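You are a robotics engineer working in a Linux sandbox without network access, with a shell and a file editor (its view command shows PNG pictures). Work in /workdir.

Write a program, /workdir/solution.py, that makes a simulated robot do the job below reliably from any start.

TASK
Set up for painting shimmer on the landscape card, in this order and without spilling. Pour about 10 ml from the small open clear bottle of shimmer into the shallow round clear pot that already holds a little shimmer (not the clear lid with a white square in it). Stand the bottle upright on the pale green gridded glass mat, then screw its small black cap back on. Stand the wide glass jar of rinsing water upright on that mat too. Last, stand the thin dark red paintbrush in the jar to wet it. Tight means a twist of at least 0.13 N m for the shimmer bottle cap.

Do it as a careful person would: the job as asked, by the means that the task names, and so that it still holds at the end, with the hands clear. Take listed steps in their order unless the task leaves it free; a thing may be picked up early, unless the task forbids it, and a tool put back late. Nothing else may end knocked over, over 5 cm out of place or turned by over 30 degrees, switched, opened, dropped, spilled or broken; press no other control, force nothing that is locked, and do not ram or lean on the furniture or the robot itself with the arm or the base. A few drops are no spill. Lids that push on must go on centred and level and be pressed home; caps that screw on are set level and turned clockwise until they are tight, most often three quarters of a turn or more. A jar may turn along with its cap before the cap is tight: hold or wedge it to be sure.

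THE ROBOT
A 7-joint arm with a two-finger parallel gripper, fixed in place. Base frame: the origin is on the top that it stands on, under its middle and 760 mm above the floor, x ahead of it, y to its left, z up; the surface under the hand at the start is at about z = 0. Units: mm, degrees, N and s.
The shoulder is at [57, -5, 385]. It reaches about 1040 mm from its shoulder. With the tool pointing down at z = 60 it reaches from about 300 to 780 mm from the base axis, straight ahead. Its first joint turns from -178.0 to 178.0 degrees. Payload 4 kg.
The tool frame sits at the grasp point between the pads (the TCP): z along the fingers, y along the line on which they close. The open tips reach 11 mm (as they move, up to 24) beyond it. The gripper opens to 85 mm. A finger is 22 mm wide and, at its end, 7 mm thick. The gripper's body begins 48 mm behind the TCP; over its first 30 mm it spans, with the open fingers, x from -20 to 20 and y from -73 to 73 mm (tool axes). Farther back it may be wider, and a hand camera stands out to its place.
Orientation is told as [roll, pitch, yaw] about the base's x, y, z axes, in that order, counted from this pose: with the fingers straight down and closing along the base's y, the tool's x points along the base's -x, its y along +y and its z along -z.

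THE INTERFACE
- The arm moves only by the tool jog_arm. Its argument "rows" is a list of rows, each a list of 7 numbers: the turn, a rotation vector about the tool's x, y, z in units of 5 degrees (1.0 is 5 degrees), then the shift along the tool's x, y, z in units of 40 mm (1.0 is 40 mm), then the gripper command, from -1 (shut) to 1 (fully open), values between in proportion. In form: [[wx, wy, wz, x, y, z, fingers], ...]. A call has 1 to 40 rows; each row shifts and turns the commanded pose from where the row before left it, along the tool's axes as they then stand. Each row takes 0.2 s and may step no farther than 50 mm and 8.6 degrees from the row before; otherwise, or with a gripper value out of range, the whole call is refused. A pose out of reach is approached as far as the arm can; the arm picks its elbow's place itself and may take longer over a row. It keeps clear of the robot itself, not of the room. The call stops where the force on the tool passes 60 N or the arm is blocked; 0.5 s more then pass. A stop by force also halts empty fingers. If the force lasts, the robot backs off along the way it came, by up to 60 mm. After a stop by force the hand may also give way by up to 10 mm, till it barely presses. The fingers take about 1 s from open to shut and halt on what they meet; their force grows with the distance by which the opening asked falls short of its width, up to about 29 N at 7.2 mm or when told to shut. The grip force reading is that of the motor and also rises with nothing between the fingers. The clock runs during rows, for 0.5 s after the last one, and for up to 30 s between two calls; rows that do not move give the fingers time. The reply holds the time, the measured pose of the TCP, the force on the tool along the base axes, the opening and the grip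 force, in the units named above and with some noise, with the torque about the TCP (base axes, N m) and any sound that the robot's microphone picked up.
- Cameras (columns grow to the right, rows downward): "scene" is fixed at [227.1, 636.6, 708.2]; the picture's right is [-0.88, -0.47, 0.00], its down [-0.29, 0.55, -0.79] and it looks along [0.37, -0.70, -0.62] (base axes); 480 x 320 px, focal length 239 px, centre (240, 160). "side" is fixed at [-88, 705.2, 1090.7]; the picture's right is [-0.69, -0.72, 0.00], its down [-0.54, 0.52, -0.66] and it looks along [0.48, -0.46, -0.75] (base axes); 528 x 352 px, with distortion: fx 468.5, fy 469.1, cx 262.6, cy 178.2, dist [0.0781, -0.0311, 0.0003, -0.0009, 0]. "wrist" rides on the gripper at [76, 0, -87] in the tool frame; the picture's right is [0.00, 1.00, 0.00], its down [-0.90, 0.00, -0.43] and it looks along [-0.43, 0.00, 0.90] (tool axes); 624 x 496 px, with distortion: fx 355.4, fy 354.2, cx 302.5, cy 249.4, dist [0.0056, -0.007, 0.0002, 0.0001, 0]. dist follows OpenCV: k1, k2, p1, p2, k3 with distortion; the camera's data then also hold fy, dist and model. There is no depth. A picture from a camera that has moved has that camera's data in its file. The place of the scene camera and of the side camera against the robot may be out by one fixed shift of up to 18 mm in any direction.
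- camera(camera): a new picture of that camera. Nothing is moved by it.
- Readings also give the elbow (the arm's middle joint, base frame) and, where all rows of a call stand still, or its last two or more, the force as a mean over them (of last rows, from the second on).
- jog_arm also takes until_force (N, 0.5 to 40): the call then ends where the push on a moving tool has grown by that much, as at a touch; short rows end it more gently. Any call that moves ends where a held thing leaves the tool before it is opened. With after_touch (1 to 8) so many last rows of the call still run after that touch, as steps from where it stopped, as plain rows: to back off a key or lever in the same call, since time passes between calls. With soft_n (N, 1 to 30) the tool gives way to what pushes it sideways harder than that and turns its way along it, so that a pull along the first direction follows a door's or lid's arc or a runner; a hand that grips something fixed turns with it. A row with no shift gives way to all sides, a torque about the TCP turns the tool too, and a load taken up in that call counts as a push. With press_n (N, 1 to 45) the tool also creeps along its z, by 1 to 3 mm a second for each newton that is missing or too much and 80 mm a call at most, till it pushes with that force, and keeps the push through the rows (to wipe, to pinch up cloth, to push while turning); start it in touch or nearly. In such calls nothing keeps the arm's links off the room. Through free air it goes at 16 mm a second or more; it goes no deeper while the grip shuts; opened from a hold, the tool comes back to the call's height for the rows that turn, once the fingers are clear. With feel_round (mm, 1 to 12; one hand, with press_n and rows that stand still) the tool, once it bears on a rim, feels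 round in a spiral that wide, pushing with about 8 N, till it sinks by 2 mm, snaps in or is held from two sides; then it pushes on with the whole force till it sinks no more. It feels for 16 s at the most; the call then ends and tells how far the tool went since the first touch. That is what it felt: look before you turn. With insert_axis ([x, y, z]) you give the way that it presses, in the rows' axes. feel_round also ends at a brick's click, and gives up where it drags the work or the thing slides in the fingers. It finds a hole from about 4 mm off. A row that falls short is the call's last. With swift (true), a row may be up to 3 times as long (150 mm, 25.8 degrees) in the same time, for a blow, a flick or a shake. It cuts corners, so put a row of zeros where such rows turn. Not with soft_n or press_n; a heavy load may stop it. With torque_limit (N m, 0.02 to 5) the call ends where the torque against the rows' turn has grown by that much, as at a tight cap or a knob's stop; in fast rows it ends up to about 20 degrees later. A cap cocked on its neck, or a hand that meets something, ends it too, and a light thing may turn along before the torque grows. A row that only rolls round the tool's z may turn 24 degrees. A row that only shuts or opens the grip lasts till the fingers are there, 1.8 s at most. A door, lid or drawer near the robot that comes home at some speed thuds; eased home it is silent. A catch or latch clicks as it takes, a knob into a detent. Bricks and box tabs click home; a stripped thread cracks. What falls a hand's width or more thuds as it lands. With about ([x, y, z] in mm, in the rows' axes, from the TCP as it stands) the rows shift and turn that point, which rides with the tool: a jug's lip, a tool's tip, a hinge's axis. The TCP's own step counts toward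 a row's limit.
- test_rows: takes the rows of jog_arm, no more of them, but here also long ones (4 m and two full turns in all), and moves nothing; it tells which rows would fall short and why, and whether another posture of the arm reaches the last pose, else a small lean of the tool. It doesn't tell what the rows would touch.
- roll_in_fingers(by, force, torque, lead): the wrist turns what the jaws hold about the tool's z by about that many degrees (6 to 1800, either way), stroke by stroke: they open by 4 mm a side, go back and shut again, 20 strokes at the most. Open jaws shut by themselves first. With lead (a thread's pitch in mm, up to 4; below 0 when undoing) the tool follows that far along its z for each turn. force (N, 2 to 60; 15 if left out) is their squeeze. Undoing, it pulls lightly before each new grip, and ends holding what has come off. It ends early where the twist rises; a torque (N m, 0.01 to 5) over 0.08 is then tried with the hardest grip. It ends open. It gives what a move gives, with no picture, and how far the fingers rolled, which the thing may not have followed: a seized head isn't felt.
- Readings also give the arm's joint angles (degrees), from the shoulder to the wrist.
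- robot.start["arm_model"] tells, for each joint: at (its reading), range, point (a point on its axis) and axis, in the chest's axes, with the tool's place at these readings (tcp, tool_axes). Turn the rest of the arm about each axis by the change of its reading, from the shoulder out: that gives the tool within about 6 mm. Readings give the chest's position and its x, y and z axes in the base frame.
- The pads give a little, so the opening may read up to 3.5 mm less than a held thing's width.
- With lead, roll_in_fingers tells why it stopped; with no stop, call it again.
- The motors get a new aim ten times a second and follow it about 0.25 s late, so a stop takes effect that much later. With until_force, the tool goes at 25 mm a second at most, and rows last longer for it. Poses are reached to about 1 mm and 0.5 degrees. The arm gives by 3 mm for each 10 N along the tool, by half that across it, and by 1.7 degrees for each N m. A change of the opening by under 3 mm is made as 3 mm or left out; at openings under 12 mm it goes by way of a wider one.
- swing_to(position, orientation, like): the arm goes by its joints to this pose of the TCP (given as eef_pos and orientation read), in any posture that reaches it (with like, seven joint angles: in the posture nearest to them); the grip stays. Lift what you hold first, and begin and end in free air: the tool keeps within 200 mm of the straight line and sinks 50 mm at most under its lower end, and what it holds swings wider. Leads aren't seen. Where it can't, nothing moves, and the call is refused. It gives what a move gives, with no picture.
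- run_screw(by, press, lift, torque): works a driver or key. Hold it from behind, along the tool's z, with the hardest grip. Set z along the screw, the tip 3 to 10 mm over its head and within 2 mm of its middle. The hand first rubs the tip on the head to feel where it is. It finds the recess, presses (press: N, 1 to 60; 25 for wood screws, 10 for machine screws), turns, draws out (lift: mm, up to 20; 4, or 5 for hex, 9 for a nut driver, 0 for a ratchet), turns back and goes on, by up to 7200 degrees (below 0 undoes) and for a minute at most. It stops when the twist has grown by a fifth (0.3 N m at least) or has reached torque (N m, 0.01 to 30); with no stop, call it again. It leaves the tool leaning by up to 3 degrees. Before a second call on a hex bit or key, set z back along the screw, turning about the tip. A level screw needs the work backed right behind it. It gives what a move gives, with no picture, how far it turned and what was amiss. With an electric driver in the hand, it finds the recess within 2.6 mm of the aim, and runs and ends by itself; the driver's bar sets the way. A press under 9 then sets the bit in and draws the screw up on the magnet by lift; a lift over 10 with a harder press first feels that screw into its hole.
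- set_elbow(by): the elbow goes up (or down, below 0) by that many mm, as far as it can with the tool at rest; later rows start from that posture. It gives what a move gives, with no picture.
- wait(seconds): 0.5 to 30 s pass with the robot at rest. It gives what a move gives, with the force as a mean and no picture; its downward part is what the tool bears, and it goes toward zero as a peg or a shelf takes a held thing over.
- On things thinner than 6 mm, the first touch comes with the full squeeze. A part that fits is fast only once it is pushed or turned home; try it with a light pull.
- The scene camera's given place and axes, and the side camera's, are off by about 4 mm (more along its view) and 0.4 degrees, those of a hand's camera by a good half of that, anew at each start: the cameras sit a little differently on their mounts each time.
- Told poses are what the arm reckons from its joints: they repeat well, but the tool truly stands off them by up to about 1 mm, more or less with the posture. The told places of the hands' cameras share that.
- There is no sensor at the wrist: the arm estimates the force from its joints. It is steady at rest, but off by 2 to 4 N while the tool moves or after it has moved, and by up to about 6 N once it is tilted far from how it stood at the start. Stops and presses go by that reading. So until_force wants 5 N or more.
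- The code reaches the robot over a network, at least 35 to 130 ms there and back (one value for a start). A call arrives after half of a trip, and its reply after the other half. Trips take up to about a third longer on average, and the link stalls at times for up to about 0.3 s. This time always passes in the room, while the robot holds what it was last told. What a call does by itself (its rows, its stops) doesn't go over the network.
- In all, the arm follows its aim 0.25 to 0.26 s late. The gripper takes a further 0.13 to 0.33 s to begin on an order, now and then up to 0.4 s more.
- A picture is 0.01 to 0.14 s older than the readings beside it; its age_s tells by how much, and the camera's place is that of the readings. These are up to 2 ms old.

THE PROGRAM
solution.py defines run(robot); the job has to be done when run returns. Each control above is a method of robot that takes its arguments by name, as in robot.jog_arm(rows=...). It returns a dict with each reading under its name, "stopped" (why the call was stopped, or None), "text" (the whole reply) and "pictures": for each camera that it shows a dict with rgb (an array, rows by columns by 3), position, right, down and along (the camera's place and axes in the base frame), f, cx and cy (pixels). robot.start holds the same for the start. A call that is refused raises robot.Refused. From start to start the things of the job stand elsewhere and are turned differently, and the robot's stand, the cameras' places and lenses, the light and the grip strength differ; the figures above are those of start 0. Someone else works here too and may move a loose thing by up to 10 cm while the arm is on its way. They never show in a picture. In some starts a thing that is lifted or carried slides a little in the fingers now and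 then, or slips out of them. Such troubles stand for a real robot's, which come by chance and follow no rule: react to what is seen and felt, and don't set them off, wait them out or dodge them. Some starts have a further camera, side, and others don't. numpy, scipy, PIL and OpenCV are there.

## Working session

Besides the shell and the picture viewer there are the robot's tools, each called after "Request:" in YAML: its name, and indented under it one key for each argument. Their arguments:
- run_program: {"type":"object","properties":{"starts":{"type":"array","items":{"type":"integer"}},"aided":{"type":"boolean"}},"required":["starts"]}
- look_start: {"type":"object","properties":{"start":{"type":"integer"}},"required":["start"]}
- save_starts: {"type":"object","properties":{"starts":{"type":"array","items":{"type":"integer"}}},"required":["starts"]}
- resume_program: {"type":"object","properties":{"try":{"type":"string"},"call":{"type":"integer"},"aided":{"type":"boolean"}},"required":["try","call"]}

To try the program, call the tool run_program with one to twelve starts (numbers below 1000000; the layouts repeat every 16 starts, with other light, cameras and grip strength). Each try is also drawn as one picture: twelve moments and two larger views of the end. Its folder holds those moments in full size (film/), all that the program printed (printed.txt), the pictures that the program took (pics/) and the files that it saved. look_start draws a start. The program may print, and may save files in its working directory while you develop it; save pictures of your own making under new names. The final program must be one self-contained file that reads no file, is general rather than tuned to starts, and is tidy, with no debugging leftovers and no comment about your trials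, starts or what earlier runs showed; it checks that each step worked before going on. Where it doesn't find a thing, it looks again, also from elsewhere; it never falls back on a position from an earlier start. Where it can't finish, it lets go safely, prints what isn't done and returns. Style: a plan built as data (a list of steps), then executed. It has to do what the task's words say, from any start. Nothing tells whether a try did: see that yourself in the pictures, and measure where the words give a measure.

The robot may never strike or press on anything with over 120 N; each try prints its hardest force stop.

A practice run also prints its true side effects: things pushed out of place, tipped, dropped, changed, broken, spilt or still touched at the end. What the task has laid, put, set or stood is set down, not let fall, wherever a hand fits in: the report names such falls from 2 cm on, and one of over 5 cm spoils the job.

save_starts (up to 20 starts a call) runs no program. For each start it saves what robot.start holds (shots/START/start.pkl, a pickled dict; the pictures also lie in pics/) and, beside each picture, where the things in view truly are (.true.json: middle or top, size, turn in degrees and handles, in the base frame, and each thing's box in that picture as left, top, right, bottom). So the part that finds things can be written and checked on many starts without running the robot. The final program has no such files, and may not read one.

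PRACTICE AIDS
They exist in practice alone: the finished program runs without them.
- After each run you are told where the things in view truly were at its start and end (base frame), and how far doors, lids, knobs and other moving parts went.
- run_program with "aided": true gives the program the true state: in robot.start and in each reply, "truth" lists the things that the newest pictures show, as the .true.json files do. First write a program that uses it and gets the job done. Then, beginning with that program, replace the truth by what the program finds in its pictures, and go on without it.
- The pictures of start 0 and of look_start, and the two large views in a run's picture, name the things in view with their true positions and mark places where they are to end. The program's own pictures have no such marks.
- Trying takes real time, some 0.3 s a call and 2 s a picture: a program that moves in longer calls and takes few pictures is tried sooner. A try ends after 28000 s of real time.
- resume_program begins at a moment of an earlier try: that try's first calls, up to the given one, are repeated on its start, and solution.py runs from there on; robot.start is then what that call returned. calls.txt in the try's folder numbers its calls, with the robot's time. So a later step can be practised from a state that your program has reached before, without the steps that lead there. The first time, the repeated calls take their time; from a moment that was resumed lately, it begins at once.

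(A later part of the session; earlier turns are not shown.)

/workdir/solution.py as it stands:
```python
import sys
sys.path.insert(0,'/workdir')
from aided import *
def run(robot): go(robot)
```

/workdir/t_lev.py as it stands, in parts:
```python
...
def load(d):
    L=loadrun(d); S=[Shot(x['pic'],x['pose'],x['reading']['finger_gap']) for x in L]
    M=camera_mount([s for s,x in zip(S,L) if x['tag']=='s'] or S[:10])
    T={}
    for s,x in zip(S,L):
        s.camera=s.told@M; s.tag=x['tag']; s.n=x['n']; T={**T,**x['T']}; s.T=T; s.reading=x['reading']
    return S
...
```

```bash
cd /workdir; for r in 021 025; do for d in runs/${r}_start*; do grep YAW $d/log.txt | awk -v d=${d#runs/} 'NR==1{r=$3; printf "%s:",d} NR>1{x=($3-r+540)%360+180; printf " %d",x} END{if(NR) printf " | "}'; done; echo; done; python - <<'E'
import pickle,glob
for k in range(4,16):
    out=[]
    for f in sorted(glob.glob(f'/workdir/runs/021_start{k}/*_wrist.pkl')):
        x=pickle.load(open(f,'rb')); T={t['name']:t for t in x['truth'] or []}
        if 'shimmer bottle cap' in T and 'shimmer bottle' in T and T['shimmer bottle cap']['centre'][2]>70 and abs(T['shimmer bottle cap']['centre'][0]-T['shimmer bottle']['centre'][0])<2:
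            r=(T['shimmer bottle']['yaw']-T['shimmer bottle cap']['yaw'])%360; z=T['shimmer bottle cap']['centre'][2]
            if not out or out[-1]!=(r,z): out.append((r,z))
    print(k,out[-6:])
E
```

```text
025_start0: 295 360 360 | 025_start10: 295 360 360 | 025_start11: 296 360 360 | 025_start12: 296 360 360 | 025_start14: 297 361 362 | 025_start2: 293 360 360 | 025_start3: 296 360 361 | 025_start4: 295 360 360 360 | 025_start5: 297 360 360 | 025_start6: 254 360 361 | 025_start7: 296 361 361 | 
4 [(97.0, 86.0), (97.0, 78.0), (34.0, 76.0), (75.0, 75.0), (98.0, 75.0), (97.0, 75.0)]
5 []
6 []
7 [(179.0, 78.0), (114.0, 76.0), (157.0, 75.0), (179.0, 75.0), (178.0, 75.0), (179.0, 75.0)]
8 [(55.0, 103.0), (55.0, 78.0), (352.0, 76.0), (34.0, 75.0), (55.0, 75.0), (56.0, 75.0)]
9 [(28.0, 78.0), (324.0, 76.0), (8.0, 75.0), (28.0, 75.0), (29.0, 75.0), (28.0, 75.0)]
10 [(103.0, 102.0), (103.0, 78.0), (37.0, 76.0), (82.0, 75.0), (104.0, 75.0), (103.0, 75.0)]
11 [(343.0, 102.0), (343.0, 78.0), (279.0, 76.0), (322.0, 75.0), (343.0, 75.0)]
12 [(36.0, 100.0), (36.0, 78.0), (332.0, 76.0), (15.0, 75.0), (36.0, 75.0)]
13 [(317.0, 86.0), (317.0, 78.0), (248.0, 76.0), (296.0, 75.0), (317.0, 75.0), (316.0, 75.0)]
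14 [(31.0, 78.0), (327.0, 76.0), (10.0, 75.0), (31.0, 75.0), (32.0, 75.0), (31.0, 75.0)]
15 [(349.0, 78.0), (285.0, 76.0), (329.0, 75.0), (349.0, 75.0), (350.0, 75.0), (349.0, 75.0)]
```

```bash
cd /workdir; for k in 4 7 8 9 10 11 12 13 14 15; do echo "$k: $(grep "'press_n': 38" runs/021_start$k/log.txt | sed -E 's/.* t [0-9.]+ \[[^,]*,[^,]*, ([0-9.]+)\].*F \[[^,]*,[^,]*, ([0-9.]+)\].*gap ([0-9.]+ [0-9.]+).*/z\1 F\2 g\3/' | tr '\n' ';')"; done; python - <<'E'
import pickle,glob
for k in (4,7,8,9,10,11,12,13,14,15):
    out=[]
    for f in sorted(glob.glob(f'/workdir/runs/021_start{k}/*_wrist.pkl')):
        x=pickle.load(open(f,'rb')); T={t['name']:t for t in x['truth'] or []}
        if 'screw' in x['tag'] and 'shimmer bottle' in T: out.append((x['tag'][10:16],int(T['shimmer bottle']['yaw']),int(x['reading']['orientation'][2])))
    print(k,out[2:6])
E
for k in 0 1 3 4 5 7 8 13; do echo "$k: $(grep "'press_n': 44" runs/029_start$k/log.txt | sed -E 's/.* t [0-9.]+ \[[^,]*,[^,]*, ([0-9.]+)\].*F \[[^,]*,[^,]*, ([0-9.]+)\].*gap ([0-9.]+ [0-9.]+).*/z\1 F\2 g\3/' | tr '\n' ';')"; done; cat runs/024_start4/solution.py | head -30; head -c 1500 runs/024_start4/printed.txt
```

```text
4: z105.4 F39.0 g0.0 33.0;z105.3 F38.6 g0.0 32.7;z105.3 F37.9 g0.0 32.8;
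7: z104.9 F36.8 g0.0 19.8;z104.6 F37.9 g0.0 20.2;z104.6 F39.5 g0.0 20.6;
8: z105.4 F37.2 g0.0 18.8;z105.2 F36.8 g0.0 18.9;z105.2 F39.4 g0.0 19.5;
9: z105.0 F37.1 g0.0 29.1;z105.0 F37.7 g0.0 28.7;z105.2 F37.6 g0.0 29.0;
10: z103.5 F37.9 g0.0 13.5;z103.2 F40.0 g0.0 13.4;z103.0 F38.0 g0.0 12.8;
11: z105.0 F39.3 g0.0 17.6;z104.9 F36.7 g0.0 17.8;z104.9 F38.1 g0.0 17.7;
12: z105.1 F37.8 g0.0 29.7;z104.9 F37.1 g0.0 29.9;z104.7 F37.3 g0.0 29.6;
13: z105.6 F37.5 g0.0 27.9;z105.5 F37.2 g0.0 28.0;z105.3 F39.0 g0.0 28.0;
14: z105.2 F37.2 g0.0 20.3;z104.9 F37.6 g0.0 20.1;z104.8 F36.9 g0.0 20.2;
15: z105.2 F38.8 g0.0 25.7;z105.1 F35.6 g0.0 26.3;z105.1 F38.6 g0.0 25.6;
4 [('screw_', 7, -85), ('screw_', 7, -85), ('regras', 7, -85), ('regras', 7, -85)]
7 [('screw_', 177, -163), ('screw_', 177, -163), ('regras', 177, -163), ('regras', 177, -163)]
8 [('screw_', 55, -175), ('screw_', 55, -175), ('regras', 55, -175), ('regras', 55, -175)]
9 [('screw_', 28, -176), ('screw_', 28, -176), ('regras', 28, -176), ('regras', 28, -176)]
10 [('screw_', 103, -175), ('screw_', 103, -175), ('regras', 103, -175), ('regras', 103, -175)]
11 [('screw_', -17, -174), ('screw_', -17, -174), ('regras', -17, -174), ('regras', -17, -174)]
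12 [('screw_', 36, -161), ('screw_', 36, -161), ('regras', 36, -161), ('regras', 36, -161)]
13 [('screw_', -43, -169), ('screw_', -43, -169), ('regras', -43, -169), ('regras', -43, -169)]
14 [('screw_', 31, -176), ('screw_', 31, -176), ('regras', 31, -176), ('regras', 31, -176)]
15 [('screw_', -11, -165), ('screw_', -11, -165), ('regras', -11, -165), ('regras', -11, -165)]
0: z105.6 F45.2 g12.7 2.6;z105.3 F44.7 g12.7 3.1;z105.3 F43.7 g12.7 3.1;
1: z105.7 F43.6 g12.9 2.4;z105.5 F43.5 g12.9 1.9;z105.5 F44.9 g12.9 2.6;
3: z103.5 F42.4 g16.1 7.6;z102.0 F46.9 g20.7 17.9;z103.8 F45.2 g11.5 7.6;
4: z105.8 F45.0 g12.7 2.4;z105.6 F42.5 g12.7 2.3;z105.6 F43.7 g12.7 2.5;
5: z105.3 F45.4 g12.7 1.9;z105.3 F43.6 g9.1 7.5;z105.3 F43.5 g8.9 6.2;
7: z103.4 F47.2 g25.0 13.6;z104.9 F43.3 g11.3 7.3;z104.7 F43.8 g10.9 7.3;
8: z105.1 F43.3 g17.1 10.9;z105.4 F41.9 g11.0 2.5;z105.4 F47.1 g11.0 2.6;
13: z103.9 F42.3 g15.6 7.9;z104.3 F42.5 g11.6 6.0;z104.4 F44.8 g10.4 5.1;
def run(robot):
    print(robot.start['eef_pos'],robot.start['time'])
    r=robot.camera(camera='wrist')
    print([(t['name'],t['centre'],t['tilt']) for t in r['truth'] if 'shimmer b' in t['name']])
[276.5, 464.1, 203.7] 276.8
[('shimmer bottle', [454.0, 410.0, 24.0], 90), ('shimmer bottle cap', [440.0, 380.0, 23.0], 90)]
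```

```bash
cd /workdir && ls && wc -l src/*.py && cat src/0_head.py src/a_geometry.py
```

```text
__pycache__
aided.py
build.py
cam0.py
data.py
dev.py
edit.py
exp1.py
fake.py
kin0.py
lib0.py
mont.py
notes.sh
old
pics
runs
shots
solution.py
src
start0
t_body.py
t_bundle.py
t_cal.py
t_cap.py
t_cap2.py
t_capu.py
t_capv.py
t_chk.py
t_col.py
t_comp.py
t_crops.py
t_crops2.py
t_desk.py
t_err.py
t_false.py
t_hand.py
t_hold.py
t_hold2.py
t_hold3.py
t_jar.py
t_jar2.py
t_jarfail.py
t_lamp.py
t_lev.py
t_lev2.py
t_lev3.py
t_lev4.py
t_lev5.py
t_lev6.py
t_levv.py
t_map.py
t_mount.py
t_mz.py
t_plan.py
t_plate.py
t_res.py
t_res2.py
t_rz.py
t_spot.py
t_swing.py
t_swing2.py
t_ver.py
t_x.py
t_yaw.py
tmp
truthlib.py
   11 src/0_head.py
  336 src/a_geometry.py
  189 src/b_shots.py
  136 src/c_desk.py
  103 src/d_pilot.py
  242 src/e_spot.py
  329 src/f_job.py
  331 src/g_steps.py
 1677 total
import contextlib
import functools
import itertools
from dataclasses import dataclass

import cv2
import numpy as np
from scipy import ndimage, optimize
from scipy.spatial.transform import Rotation


# ---------------------------------------------------------------- geometry

UP = np.array([0.0, 0.0, 1.0])
FINGERS_DOWN = np.diag([-1.0, 1.0, -1.0])


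class Trouble(Exception):
    """A step cannot be finished."""


class Setback(Trouble):
    """Something went amiss that a fresh attempt at the step may mend."""


def unit(v):
    return v / np.linalg.norm(v, axis=-1, keepdims=True)


def turn(vector):
    """Rotation matrix of a rotation vector in degrees."""
    return Rotation.from_rotvec(vector, degrees=True).as_matrix()


def along(heading):
    """Level unit vector(s) of a heading in degrees."""
    a = np.radians(heading)
    return np.stack([np.cos(a), np.sin(a), np.zeros_like(a)], -1)


def heading_of(v):
    return np.degrees(np.arctan2(v[1], v[0]))


def wrap(angle):
    return (angle + 180.0) % 360.0 - 180.0


def at_height(point, z):
    return np.array([point[0], point[1], z], float)


def apart(a, b):
    """Level distance between points."""
    return np.linalg.norm(np.asarray(a)[..., :2] - np.asarray(b)[..., :2], axis=-1)


def frame(origin, axes=np.eye(3)):
    pose = np.eye(4)
    pose[:3, :3], pose[:3, 3] = axes, origin
    return pose


def shifted(pose, shift):
    return frame(pose[:3, 3] + shift, pose[:3, :3])


def backed(pose, distance):
    """The pose drawn back along the fingers."""
    return shifted(pose, -distance * pose[:3, 2])


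def raised(pose, z):
    """The pose lifted to at least this height."""
    return shifted(pose, max(0.0, z - pose[2, 3]) * UP)


def placed(pose, points):
    return np.asarray(points) @ pose[:3, :3].T + pose[:3, 3]


def hand_pose(point, heading, lean=0.0):
    """Fingers lean from straight down towards the heading; the camera is on the heading's side."""
    ahead, a = along(heading), np.radians(lean)
    z = ahead * np.sin(a) - UP * np.cos(a)
    x = ahead * np.cos(a) + UP * np.sin(a)
    return frame(point, np.column_stack([x, np.cross(z, x), z]))


def change(start, stop):
    """The shift, and the rotation vector in degrees, from one pose to another."""
    spin = Rotation.from_matrix(stop[:3, :3] @ start[:3, :3].T).as_rotvec(degrees=True)
    return np.array([stop[:3, 3] - start[:3, 3], spin])


def between(start, stop, parts):
    """The pose(s) so far along from one pose to another."""
    shift, spin = change(start, stop)
    parts = np.asarray(parts)[..., None]
    poses = np.zeros(parts.shape[:-1] + (4, 4)) + np.eye(4)
    poses[..., :3, :3], poses[..., :3, 3] = turn(parts * spin) @ start[:3, :3], start[:3, 3] + parts * shift
    return poses


def route(start, stops, step=40.0, swivel=8.0):
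    """Evenly spaced poses from start (left out) through the stops."""
    legs = []
    for begin, end in zip([start, *stops], stops):
        distance, angle = np.linalg.norm(change(begin, end), axis=1)
        count = max(1, int(np.ceil(max(distance / step, angle / swivel))))
        legs.append(between(begin, end, np.arange(1, count + 1) / count))
    return np.concatenate(legs)


def fingertip(gap):
    """How far the tips reach beyond the TCP at this opening."""
    return float(np.interp(gap, [0, 20, 37, 60, 72, 85], [24, 24, 22.5, 19, 16, 11]))


def hand_boxes(gap):
    """The hand as boxes (x, y and z ranges) in the tool frame; the first four are the fingers."""
    tip, half = fingertip(gap), gap / 2
    boxes = [[(-11, 11), sorted((s * half, s * (half + 13))), (tip - 38, tip)] for s in (-1, 1)]
    boxes += [[(-16, 16), sorted((s * half, s * (half + 31))), (tip - 62, tip - 38)] for s in (-1, 1)]
    wide = 61 + 0.15 * gap
    return np.array(boxes + [
        [(-20, 20), (-wide, wide), (-100, -48)],
        [(-36, 36), (-36, 36), (-320, -100)],
        [(-57, -33), (-17, 17), (-123, -85)],
        [(36, 98), (-15, 15), (-125, -84)],
        [(35, 81), (-48, 48), (-169, -139)],
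    ], float)


@functools.lru_cache(maxsize=None)
def hand_points(gap):
    """Points on the surface of the hand, in the tool frame."""
    points = []
    for box in hand_boxes(gap):
        spacing = 7 if box[2, 1] > -80 else 16
        ticks = [np.linspace(lo, hi, int((hi - lo) // spacing) + 2) for lo, hi in box]
        grid = np.stack(np.meshgrid(*ticks), -1).reshape(-1, 3)
        points.append(grid[((grid == box[:, 0]) | (grid == box[:, 1])).any(1)])
    return np.concatenate(points)


# ---------------------------------------------------------------- the arm

JOINT_STIFFNESS, LINK_RADIUS, CEILING = 1e6, 55.0, 510.0
MAST_BEARING = 112.0


class Chain:
    """Kinematics for many postures at once. Like the arm, it follows a path with the least joint motion."""

    def __init__(self, start):
        model = start["arm_model"]
        chest = frame(start["chest position"], np.array(start["chest axes"]).T)
        self.zero = np.array(model["at"])
        self.limits = np.array(model["range"])
        self.limits[0, 1] = MAST_BEARING
        self.points = placed(chest, model["point"])
        self.axes = unit(np.array(model["axis"]) @ chest[:3, :3].T)
        self.tool = chest @ frame(model["tcp"], np.array(model["tool_axes"]).T)
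        self.foot = at_height(self.points[0], 0.0)
        self.lane = None

    def headroom(self, points):
        """Room above these points. Off the lane that leads from the robot to its work, a lamp may hang low."""
        if self.lane is None:
            return np.full(points.shape[:-1], np.inf)
        nearest = self.foot + np.clip((points - self.foot) @ self.lane / (self.lane @ self.lane), 0, 1)[..., None] * self.lane
        return CEILING + 2 * np.maximum(380 - apart(points, nearest), 0) - points[..., 2]

    def forward(self, q):
        """Tool axes, TCP, and each joint's point and axis."""
        angles = np.radians(q - self.zero)
        spin, shift = np.tile(np.eye(3), (len(q), 1, 1)), np.zeros((len(q), 3))
        points, axes = [], []
        for point, axis, a in zip(self.points, self.axes, angles.T[:, :, None, None]):
            points.append(spin @ point + shift)
            axes.append(spin @ axis)
            cross = np.cross(np.eye(3), axis)
            spin = spin @ (np.eye(3) + np.sin(a) * cross + (1 - np.cos(a)) * (cross @ cross))
            shift = points[-1] - spin @ point
        return spin @ self.tool[:3, :3], spin @ self.tool[:3, 3] + shift, np.stack(points, 1), np.stack(axes, 1)

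    def step(self, q, goal):
        """One Newton step towards the goal: new postures, the miss before it in mm, and the joints' points."""
        spin, tcp, points, axes = self.forward(q)
        twist = Rotation.from_matrix(goal[:3, :3] @ spin.transpose(0, 2, 1)).as_rotvec()
        error = np.hstack([goal[:3, 3] - tcp, 300 * twist])
        jac = np.concatenate([np.cross(axes, tcp[:, None] - points), 300 * axes], 2)
        move = jac @ np.linalg.solve(jac.transpose(0, 2, 1) @ jac + 25 * np.eye(6), error[..., None])
        move = np.degrees(move[..., 0])
        move *= np.minimum(1, 30 / (np.abs(move).max(1, keepdims=True) + 1e-9))
        return q + move, np.linalg.norm(error, axis=1), points

    def give(self, q):
        """The shift and the rotation vector (degrees) by which the tool yields to a newton from below."""
        _, tcp, points, axes = self.forward(q[None])
        levers = np.cross(axes[0], tcp[0] - points[0])
        angles = levers[:, 2] / JOINT_STIFFNESS
        return np.array([angles @ levers, np.degrees(angles @ axes[0])])

    def room(self, q, points):
        """Degrees to spare before a joint's end, the robot's mast, a singular posture, or a forearm too low or high."""
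        ends = (np.minimum(q - self.limits[:, 0], self.limits[:, 1] - q) * [1, 1, 1, 2.5, 1, 1, 1]).min(1)
        mast = np.minimum(MAST_BEARING - heading_of((points[:, 5] - self.foot).T), q[:, 1] - np.interp(q[:, 0], [60, 88], [2, 11]))
        forearm = np.linspace(points[:, 3], points[:, 5], 4)
        height = np.minimum(points[:, 3, 2] - 230, self.headroom(forearm).min(0) - LINK_RADIUS + 30)
        return np.min([ends, mast, np.abs(q[:, 5]) - 12, q[:, 3] - 10, height / 4], 0)

    def postures(self, pose):
        """Postures that reach the pose, with the elbow swung to either side and the wrist either way round."""
        bearing = heading_of(pose[:3, 3] - self.foot)
        q = np.array([[bearing + 0.42 * swing, 35 + 0.3 * abs(swing), swing, 85, 0, 60, 0]
                      for swing in np.arange(-105.0, 106.0, 15.0)])
        spin, _, _, axes = self.forward(q)
        forearm, want = -axes[:, 4], pose[:3, 2]
        hinge = np.cross(forearm, want)
        q[:, 4] += np.degrees(np.arctan2((np.cross(axes[:, 5], hinge) * axes[:, 4]).sum(1), (axes[:, 5] * hinge).sum(1)))
        q[:, 5] = np.degrees(np.arccos(np.clip(forearm @ want, -1, 1)))
        spin, _, _, axes = self.forward(q)
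        q[:, 6] += np.degrees(np.arctan2((np.cross(spin[:, :, 0], pose[:3, 0]) * axes[:, 6]).sum(1), spin[:, :, 0] @ pose[:3, 0]))
        for _ in range(14):
            q, miss, _ = self.step(q, pose)
        q = q[miss < 1]
        return wrap(np.vstack([q, q * [1, 1, 1, 1, 1, -1, 1] + [0, 0, 0, 0, 180, 0, 180]]))

    def follow(self, q, path, need=0.0):
        """Where each posture ends up along the path, and the least room that it has on the way."""
        q, room = np.array(q, float), np.full(len(q), np.inf)
        for goal in path:
            live = room > need
            if not live.any():
                break
            near, _, _ = self.step(q[live], goal)
            near, miss, points = self.step(near, goal)
            smooth = (miss < 15) & (np.abs(near - q[live]).max(1) < 30)
            room[live] = np.minimum(room[live], np.where(smooth, self.room(near, points), -90))
            q[live] = near
        return q, room


class Arm:
    """The robot's controls, in terms of tool poses in the base frame. Rows count from `aim`, the commanded pose."""

    def __init__(self, robot):
        self.robot = robot
        self.reading = robot.start
        self.chain = Chain(robot.start)
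        self.opening = robot.start["finger_gap"]
        self.aim, self.bearing_down = self.pose, 0.0

    @property
    def pose(self):
        axes = Rotation.from_euler("xyz", self.reading["orientation"], degrees=True).as_matrix()
        return frame(self.reading["eef_pos"], axes @ FINGERS_DOWN)

    @property
    def joints(self):
        return np.array(self.reading["joint angles"])

    @property
    def gap(self):
        return self.reading["finger_gap"]

    @property
    def fingers(self):
        return float(np.clip(self.opening / 42.5 - 1, -1, 1))

    def rows(self, path):
        rows, last = [], self.aim
        for pose in path:
            shift, spin = change(last, pose) @ last[:3, :3]
            rows.append([*(spin / 5).tolist(), *(shift / 40).tolist(), self.fingers])
            last = pose
        return rows

    def manages(self, stops):
        """Whether the robot itself reckons that it gets through these poses."""
        return "fall short" not in self.robot.test_rows(rows=self.rows(route(self.aim, stops, 200, 45)))["text"]

    def jog(self, path, **options):
        """Runs a path; gives the reason if it was stopped."""
        for first in range(0, len(path), 40):
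            part = path[first:first + 40]
            self.reading = self.robot.jog_arm(rows=self.rows(part), **options)
            arrived = not self.reading["stopped"] and self.off(part[-1])[0] < 4 and self.off(part[-1])[1] < 3
            self.aim = between(part[-1], self.pose, 0.25) if arrived else self.pose
            if not arrived:
                break
        return self.reading["stopped"]

    def off(self, pose):
        """Distance and angle from the tool to a pose."""
        return np.linalg.norm(change(self.pose, pose), axis=1)

    def move(self, *stops, step=40.0, swivel=8.0):
        """Moves through free air and checks that the tool arrived."""
        stopped = self.jog(route(self.aim, stops, step, swivel))
        distance, angle = self.off(stops[-1])
        if stopped or distance > 6 or angle > 4:
            raise Setback(f"the arm did not get through ({stopped or 'out of reach'})")

    def feel(self, pose, step=3.0):
        """Goes slowly towards a pose; tells whether it met something on the way."""
        return bool(self.jog(route(self.aim, [pose], step), until_force=6))

    def press(self, force, twist=0.0, rate=6.0):
        """Bears down with a force, making up for the arm's sideways give, and then twists clockwise."""
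        shift, spin = (self.bearing_down - force) * self.chain.give(self.joints) * [1, 1, 0] @ self.pose[:3, :3]
        fingers, strokes = self.fingers, int(np.ceil(twist / rate))
        rows = 2 * [[*(spin / 10).tolist(), *(shift / 80).tolist(), fingers]] + 4 * [[0, 0, 0, 0, 0, 0, fingers]]
        rows += strokes * [[0, 0, twist / max(strokes, 1) / 5, 0, 0, 0, fingers]]
        self.reading = self.robot.jog_arm(rows=rows, press_n=force)
        self.aim, self.bearing_down = self.pose, force

    def ease(self):
        """Takes the weight off after a press."""
        self.press(1)
        self.bearing_down = 0.0

    def wind_up(self):
        """Turns the hand anticlockwise as far as the wrist allows."""
        spare = self.chain.limits[6, 1] - 8 - self.joints[6]
        self.move(*(self.aim @ frame(np.zeros(3), turn(-spare * part * UP)) for part in (1 / 3, 2 / 3, 1)))

    def swing(self, pose, posture):
        """Changes to another posture; tells whether the robot found a way."""
        angles = Rotation.from_matrix(pose[:3, :3] @ FINGERS_DOWN).as_euler("xyz", degrees=True)
        try:
            self.reading = self.robot.swing_to(position=pose[:3, 3].tolist(), orientation=angles.tolist(),
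                                               like=posture.tolist())
        except self.robot.Refused:
            return False
        arrived = not self.reading["stopped"] and self.off(pose)[0] < 4
        self.aim = between(pose, self.pose, 0.5) if arrived else self.pose
        return arrived

    def grip(self, opening):
        self.opening = opening
        self.jog([self.aim])

    def wait(self, seconds):
        self.reading = self.robot.wait(seconds=seconds)
```

```bash
cd /workdir && cat src/f_job.py
```

```text
# ---------------------------------------------------------------- handling

STANDOFF = 85.0
LIFTS = (20.0, 36.0, 55.0, 90.0, 130.0)
STRAY = 130.0


def side_grips(thing, base, height, leans):
    """Leaning grips round an upright thing, from the robot's side first; a lean below 0 has the camera underneath.

    A grip is a heading and a pose in the thing's frame.
    """
    outward = heading_of(thing.foot - base)
    choices = sorted(itertools.product(range(-120, 121, 10), enumerate(leans)), key=lambda c: abs(c[0]) + 25 * c[1][0])
    return [(outward + swing, hand_pose(height * UP, 180.0 * (lean < 0), lean)) for swing, (_, lean) in choices]


def cap_grips(cap, base):
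    """Grips from above; the last ones lean inwards, for a cap close to the robot."""
    outward, point = heading_of(cap.foot - base), (fingertip(2 * cap.radius) + 2.5) * UP
    return ([(outward + swing, hand_pose(point, 0.0)) for swing in (0, 180, 60, -60, 120, -120)]
            + [(outward + swing, hand_pose(point + 0.12 * abs(lean) * UP, 0.0, lean))
               for swing, lean in ((180, 8), (0, -8), (180, 15), (0, -15))])


def brush_grips(brush, base):
    """Grips from above on the handle; the last ones lean inwards, for a brush close to the robot."""
    sideways = along(heading_of(brush.foot - base) + 90 - brush.heading)
    return [(brush.heading, frame([reach - brush.length / 2, 0, 0], turn(lean * sideways))
             @ hand_pose((fingertip(20) - brush.radius + 3) * UP, 0.0))
            for lean in (0, 5, 9) for reach in (118, 130, 108)]


class Bench:
    """The robot at the desk: it looks for things, takes them up and sets them down.

    A goal is a list of poses that a held thing is to go through. `grasp` is the held thing's pose in the tool frame.
    """

    def __init__(self, robot):
        self.robot, self.arm = robot, Arm(robot)
        self.bottle = Round("shimmer bottle", BOTTLE_RADIUS, BOTTLE_HEIGHT, BOTTLE, ((51.5, BOTTLE_RADIUS), (61.5, 9.2)))
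        self.cap = Round("cap", 13.0, 14.0, CAP)
        self.pot = Round("shimmer pot", 33.0, 19.0, POT)
        self.jar = Round("rinsing jar", 35.0, 74.0, JAR)
        self.brush = Brush("red paintbrush", 2.5, 178.0)
        self.handle = Round("space that the brush's handle takes up over the jar", 95.0, 150.0)
        self.things = [self.bottle, self.cap, self.pot, self.jar, self.brush]
        self.pilot = Pilot(self.arm, [*self.things, self.handle])
        self.mount, self.desk = np.eye(4), None
        self.held, self.grasp, self.opening = None, None, 85.0

    # Looking

    def shoot(self):
        shot = Shot(self.robot.camera(camera="wrist")["pictures"]["wrist"], self.arm.pose, self.arm.gap)
        shot.camera = shot.told @ self.mount
        return shot

    def views(self, sights):
        """Pictures along those of the lines of sight (target, azimuth, slant, distance) that the hand can take."""
        return [self.shoot() for sight in sights if self.pilot.visit(viewing_poses(*sight))]

    def sweep(self, mat, offset=0.0):
        """Pictures of the mat and of the desk all round it."""
        bearing = self.pilot.bearing + offset
        over = [(mat.centre, bearing + swing, slant, distance) for swing, slant, distance in ((-110, 20, 400), (0, 15, 300), (110, 20, 400))]
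        around = [(mat.centre + 380 * along(azimuth), azimuth, 28, 480) for azimuth in bearing + np.arange(135, -181, -45)]
        return self.views(over + [sight for sight in around if apart(sight[0], self.arm.chain.foot) > 200])

    def survey(self):
        """Finds the mat and the things of the job, and maps what else stands on the desk."""
        base = self.arm.chain.foot
        shots = [Shot(picture, *((self.arm.pose, self.arm.gap) if name == "wrist" else ()))
                 for name, picture in self.robot.start["pictures"].items() if name != "wrist" or self.arm.reading is self.robot.start]
        mat = find_mat(shots, base, 900) or find_mat(
            self.views([(base + 520 * along(bearing), bearing, 15, 520) for bearing in (0, 35, 70, -35)]), base, 900)
        if mat:
            self.arm.chain.lane = at_height(mat.centre - base, 0.0)
            shots = self.sweep(mat)
            self.mount = camera_mount(shots)
            for shot in shots:
                shot.camera = shot.told @ self.mount
            mat = find_mat(shots, mat.centre, 400)
        if not mat:
            raise Setback("the mat is not in sight")
        self.desk = Desk(shots, mat, base)
        for thing in self.things:
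            self.spot(thing, shots, mat.centre, 600)
        self.chart(shots)
        self.pilot.desk = self.desk

    def chart(self, shots):
        things = [thing for thing in self.things if thing.foot is not None]
        for shot in shots:
            self.desk.add(shot, things)
        self.desk.carve(things)

    def spot(self, thing, shots, around, reach):
        """Tells whether pictures show a thing within reach of a point, and notes where."""
        if isinstance(thing, Round):
            found = find_round(shots, thing.looks, self.desk, around, reach)
            if found is not None:
                thing.foot = found
        else:
            found = find_brush(shots, self.desk, around, reach, self.desk.mat.floor(around) + thing.radius)
            if found is not None:
                thing.foot, thing.heading = at_height(found[0], self.desk.mat.floor(found[0])), found[1]
        return found is not None

    def close_views(self, thing, distances=(250, 330)):
        """Two slanting pictures of a tall thing, or a steep one of a low thing, from where the arm gets to easily."""
        target, tall = thing.foot + thing.radius * UP, isinstance(thing, Round) and thing.height > 50
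        inward = heading_of(thing.foot - self.desk.mat.centre) if self.desk.mat.inside(thing.foot) < -20 else self.pilot.bearing
        shots, taken = [], []
        for direct, distance in ((True, distances[0]), *((False, distance) for distance in distances)):
            for swing in (-50, 50, -25, 25, 0, -90, 90):
                if len(shots) <= tall and all(abs(swing - other) > 40 for other in taken):
                    if self.pilot.visit(viewing_poses(target, inward + swing, 38 if tall else 18, distance), direct):
                        shots.append(self.shoot())
                        taken.append(swing)
        return shots

    def searches(self, thing):
        """Ever wider searches, each as its pictures and the circle that they cover."""
        if thing.foot is not None:
            last, bearing = thing.foot, heading_of(thing.foot - self.desk.base)
            for swings, distance in (((-70, 70), 330), ((-130, 0, 130), 400)):
                yield self.views([(last, bearing + swing, 22, distance) for swing in swings]), last, 2 * STRAY
        for offset in (22, -11):
            yield self.sweep(self.desk.mat, offset), self.desk.mat.centre, 600

    def find(self, thing):
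        """Looks closely at a thing, unless that has just been done; searches for it if it is not where it was."""
        searches = self.searches(thing)
        for _ in range(8):
            if thing.shots is None and thing.foot is not None:
                last, shots = thing.foot, self.close_views(thing)
                if self.spot(thing, shots, last, 30):
                    thing.shots = shots
                    if self.desk.mat.inside(thing.foot) < 0:
                        self.chart(shots)
                elif self.spot(thing, shots, last, STRAY):
                    continue
            if thing.shots is not None:
                return
            if not any(self.spot(thing, *search) for search in searches):
                break
        raise Trouble(f"the {thing.name} is not in sight")

    # Taking hold

    def errands(self, thing, start, grasp, goals, lifts=LIFTS):
        """Ways to carry a thing to each goal that is clear, the lowest first.

        A way is two lists of tool poses: from the lift to above the goal, and those of the goal.
        """
        load, gap = placed(grasp, thing.shell()), 2 * thing.radius
        lowest = min(placed(start, load), key=lambda point: point[2])
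        grounded = shifted(start, (self.desk.mat.floor(lowest) - lowest[2]) * UP)
        first = raised(start, grounded[2, 3] + LIFTS[0])

        def passable(*stops):
            return self.pilot.passable([first, *route(stops[0], stops, 20)], gap, 2.5 * MARGIN, thing, load)

        def via(corner, above, short):
            """From a corner on to `short` of the goal, and only there up to its height."""
            near = shifted(above, short * along(heading_of(corner[:3, 3] - above[:3, 3])))
            return [corner, shifted(near, (corner[2, 3] - near[2, 3]) * UP), near, above]

        goals = ([pose @ np.linalg.inv(grasp) for pose in goal] for goal in goals)
        goals = [goal for goal in goals if self.pilot.clearance(route(goal[0], goal), gap, thing).min() >= MARGIN][:12]
        for lift in lifts if goals else ():
            lifted = shifted(grounded, lift * UP)
            corners = [lifted] + [shifted(lifted, far * along(h)) for far in (80, 160) for h in range(0, 360, 30)]
            knee = lifted if passable(first, lifted) else first
            corners = [corner for corner in corners if passable(first, knee, corner)]
            for goal in goals:
                above = raised(goal[0], lifted[2, 3])
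                corners.sort(key=lambda c: 1.05 * apart(c[:3, 3], start[:3, 3]) + apart(c[:3, 3], above[:3, 3]))
                ways = (via(corner, above, short) for corner in corners for short in (0, 70, 140))
                way = passable(above) and next((way for way in ways if passable(way[1]) and passable(*way)), None)
                if way:
                    yield [knee, *way], goal

    def plan_grip(self, thing, grips, opening, goals):
        """The first grip that serves one of the goals, by preference with room round it and a low carry; and the way to it."""
        chain = self.arm.chain
        for need, lifts in ((3 * MARGIN, LIFTS[:1]), (MARGIN, LIFTS[:1]), (MARGIN, LIFTS[1:]), (0.0, LIFTS)):
            for thing.heading, grip in grips:
                hand = thing.pose @ grip
                approach = route(backed(hand, STANDOFF), [hand], 12)
                if self.pilot.clearance(approach, opening, thing).min() < need or not len(chain.postures(hand)):
                    continue
                paths = [np.concatenate([approach[3::3], route(hand, way + goal)])
                         for way, goal in itertools.islice(self.errands(thing, hand, np.linalg.inv(grip), goals(), lifts), 12)]
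                way = paths and self.pilot.way(backed(hand, STANDOFF),
                                               lambda q: np.max([chain.follow(q, path, ROOM)[1] for path in paths], 0))
                if way:
                    return grip, way
        raise Trouble(f"there is no safe grip on the {thing.name}")

    def reach_for(self, thing, grips, opening, goals):
        """Brings the open fingers round a thing, with a last look on the way."""
        self.find(thing)
        grip, way = self.plan_grip(thing, grips(thing, self.desk.base), opening, goals)
        self.pilot.take(way)
        thing.shots, heading = None, thing.heading
        if not self.spot(thing, [self.shoot()], thing.foot, 8) or abs(wrap(thing.heading - heading)) > 10:
            raise Setback(f"the {thing.name} is no longer in its place")
        self.opening, hand = opening, thing.pose @ grip
        self.arm.grip(opening)
        self.arm.move(backed(hand, 25))
        if self.arm.jog(route(self.arm.aim, [hand], 5), until_force=10):
            raise Setback(f"the fingers met something at the {thing.name}")

    def shut_on(self, thing):
        self.arm.grip(0)
        self.held, self.grasp = thing, np.linalg.inv(self.arm.pose) @ thing.pose
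        self.grasp[1, 3] = 0.0
        self.check_hold()

    @property
    def holding(self):
        return self.held is not None and -3.5 < self.arm.gap - 2 * self.held.radius < 2 and self.arm.reading["grip_force"] > 4

    def check_hold(self):
        if not self.holding:
            raise Setback(f"the {self.held.name} is not in the fingers")

    # Carrying and setting down

    def tool_for(self, pose):
        """The tool pose that puts the held thing at this pose."""
        return pose @ np.linalg.inv(self.grasp)

    def carry(self, goals):
        """Carries the held thing to above the start of a goal that the arm can work through; gives that goal."""
        start, best = self.arm.pose, (-5.0, None, None)
        for count, (way, goal) in enumerate(self.errands(self.held, start, self.grasp, goals)):
            room = self.arm.chain.follow(self.arm.joints[None], route(start, way + goal), -5)[1][0]
            if room > best[0] and self.arm.manages(way + goal):
                best = room, way, goal
            if best[0] > 1.5 * ROOM - count:
                break
        _, way, goal = best
        if way is None:
            raise Setback(f"there is no safe way for the {self.held.name}")
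        self.arm.move(way[0], step=6)
        self.check_hold()
        self.arm.move(*way[1:], step=12, swivel=4)
        self.check_hold()
        return [pose @ self.grasp for pose in goal]

    def bring(self, goals, target):
        """Carries the held thing to the start of a goal, and makes sure from there that its target has stayed put."""
        for _ in range(3):
            goal, last = self.carry(goals()), target.foot
            self.arm.move(self.tool_for(goal[0]), step=8)
            shots = [self.shoot()]
            _, match = fit_edges(shots, target.looks.edges, frame(last), np.eye(3)[:2], 3)
            self.note("bring", target.name, match)
            moved = match < 0.85 and self.spot(target, shots, last, STRAY) and apart(target.foot, last) > 6
            if not moved and match > 0.9 * target.looks.least:
                target.foot = last
                return goal
            target.shots = None
            if not moved:
                break
        raise Setback(f"the {target.name} is no longer in its place")

    def places(self, thing, near):
        """Free spots on the mat for a round thing, the best first."""
        desk = self.desk
        cells = desk.grid[desk.inside > thing.radius + 10] + MAT_TOP * UP
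        busy = ndimage.binary_closing(ndimage.binary_opening(desk.covered & (desk.inside > 0), disc(2)), disc(4))
        others = [other for other in self.things if other is not thing and other.foot is not None]
        slack = np.min([desk.lookup(CELL * ndimage.distance_transform_edt(~busy), cells),
                        *(other.distance(cells) - 6 for other in others)], 0) - thing.radius
        merit = np.minimum(slack, 30) + np.minimum(desk.mat.inside(cells) - thing.radius, 25) - apart(cells, near) / 25
        merit -= np.maximum(np.abs(apart(cells, desk.base) - 500) - 100, 0) / 4
        for other in others:
            if other is not self.pot:
                merit -= np.maximum(thing.radius + 105 - apart(cells, other.foot), 0)
        merit[slack < 4] = -np.inf
        for _ in range(5):
            if np.isfinite(merit.max()):
                best = cells[merit.argmax()]
                merit[apart(cells, best) < 50] = -np.inf
                yield best

    def stands(self, thing, near):
        """Goals that stand a thing on the mat, turning it as little as will do."""
        for place in self.places(thing, near):
            for swing in (0, 40, -40, 90, -90):
                pose = frame(place, turn((thing.heading + swing) * UP))
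                yield [shifted(pose, 15 * UP), pose]

    def set_down(self, goals):
        """Carries the held thing to a goal, lowers it until it touches, and lets go."""
        thing, pose = self.held, self.carry(goals)[-1]
        if not self.arm.feel(self.tool_for(shifted(pose, -14 * UP))):
            raise Setback(f"the {thing.name} did not meet the surface")
        self.check_hold()
        self.let_go()

    def let_go(self):
        """Opens the fingers and draws them back, noting where to look for what they held."""
        if self.held is not None:
            place = (self.arm.pose @ self.grasp)[:3, 3]
            self.held.foot, self.held = at_height(place, self.desk.mat.floor(place)), None
        self.arm.grip(self.opening)
        self.arm.move(backed(self.arm.pose, STANDOFF), step=15)
        self.arm.grip(85)
        self.opening = 85.0

    def recover(self):
        """Gets the hand empty and clear after a setback, putting back what it still holds."""
        self.arm.wait(1)
        self.arm.aim = self.arm.pose
        if self.holding:
            self.arm.jog(route(self.arm.aim, [shifted(self.arm.aim, 6 * UP)], 3))
            try:
                return self.set_down([[shifted(self.held.pose, 15 * UP), self.held.pose]])
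            except Setback:
                if self.holding:
                    self.arm.feel(shifted(self.arm.pose, -self.arm.pose[2, 3] * UP))
        if self.arm.pose[2, 3] < CRUISE - 20 or self.arm.opening < 85:
            self.let_go()
```

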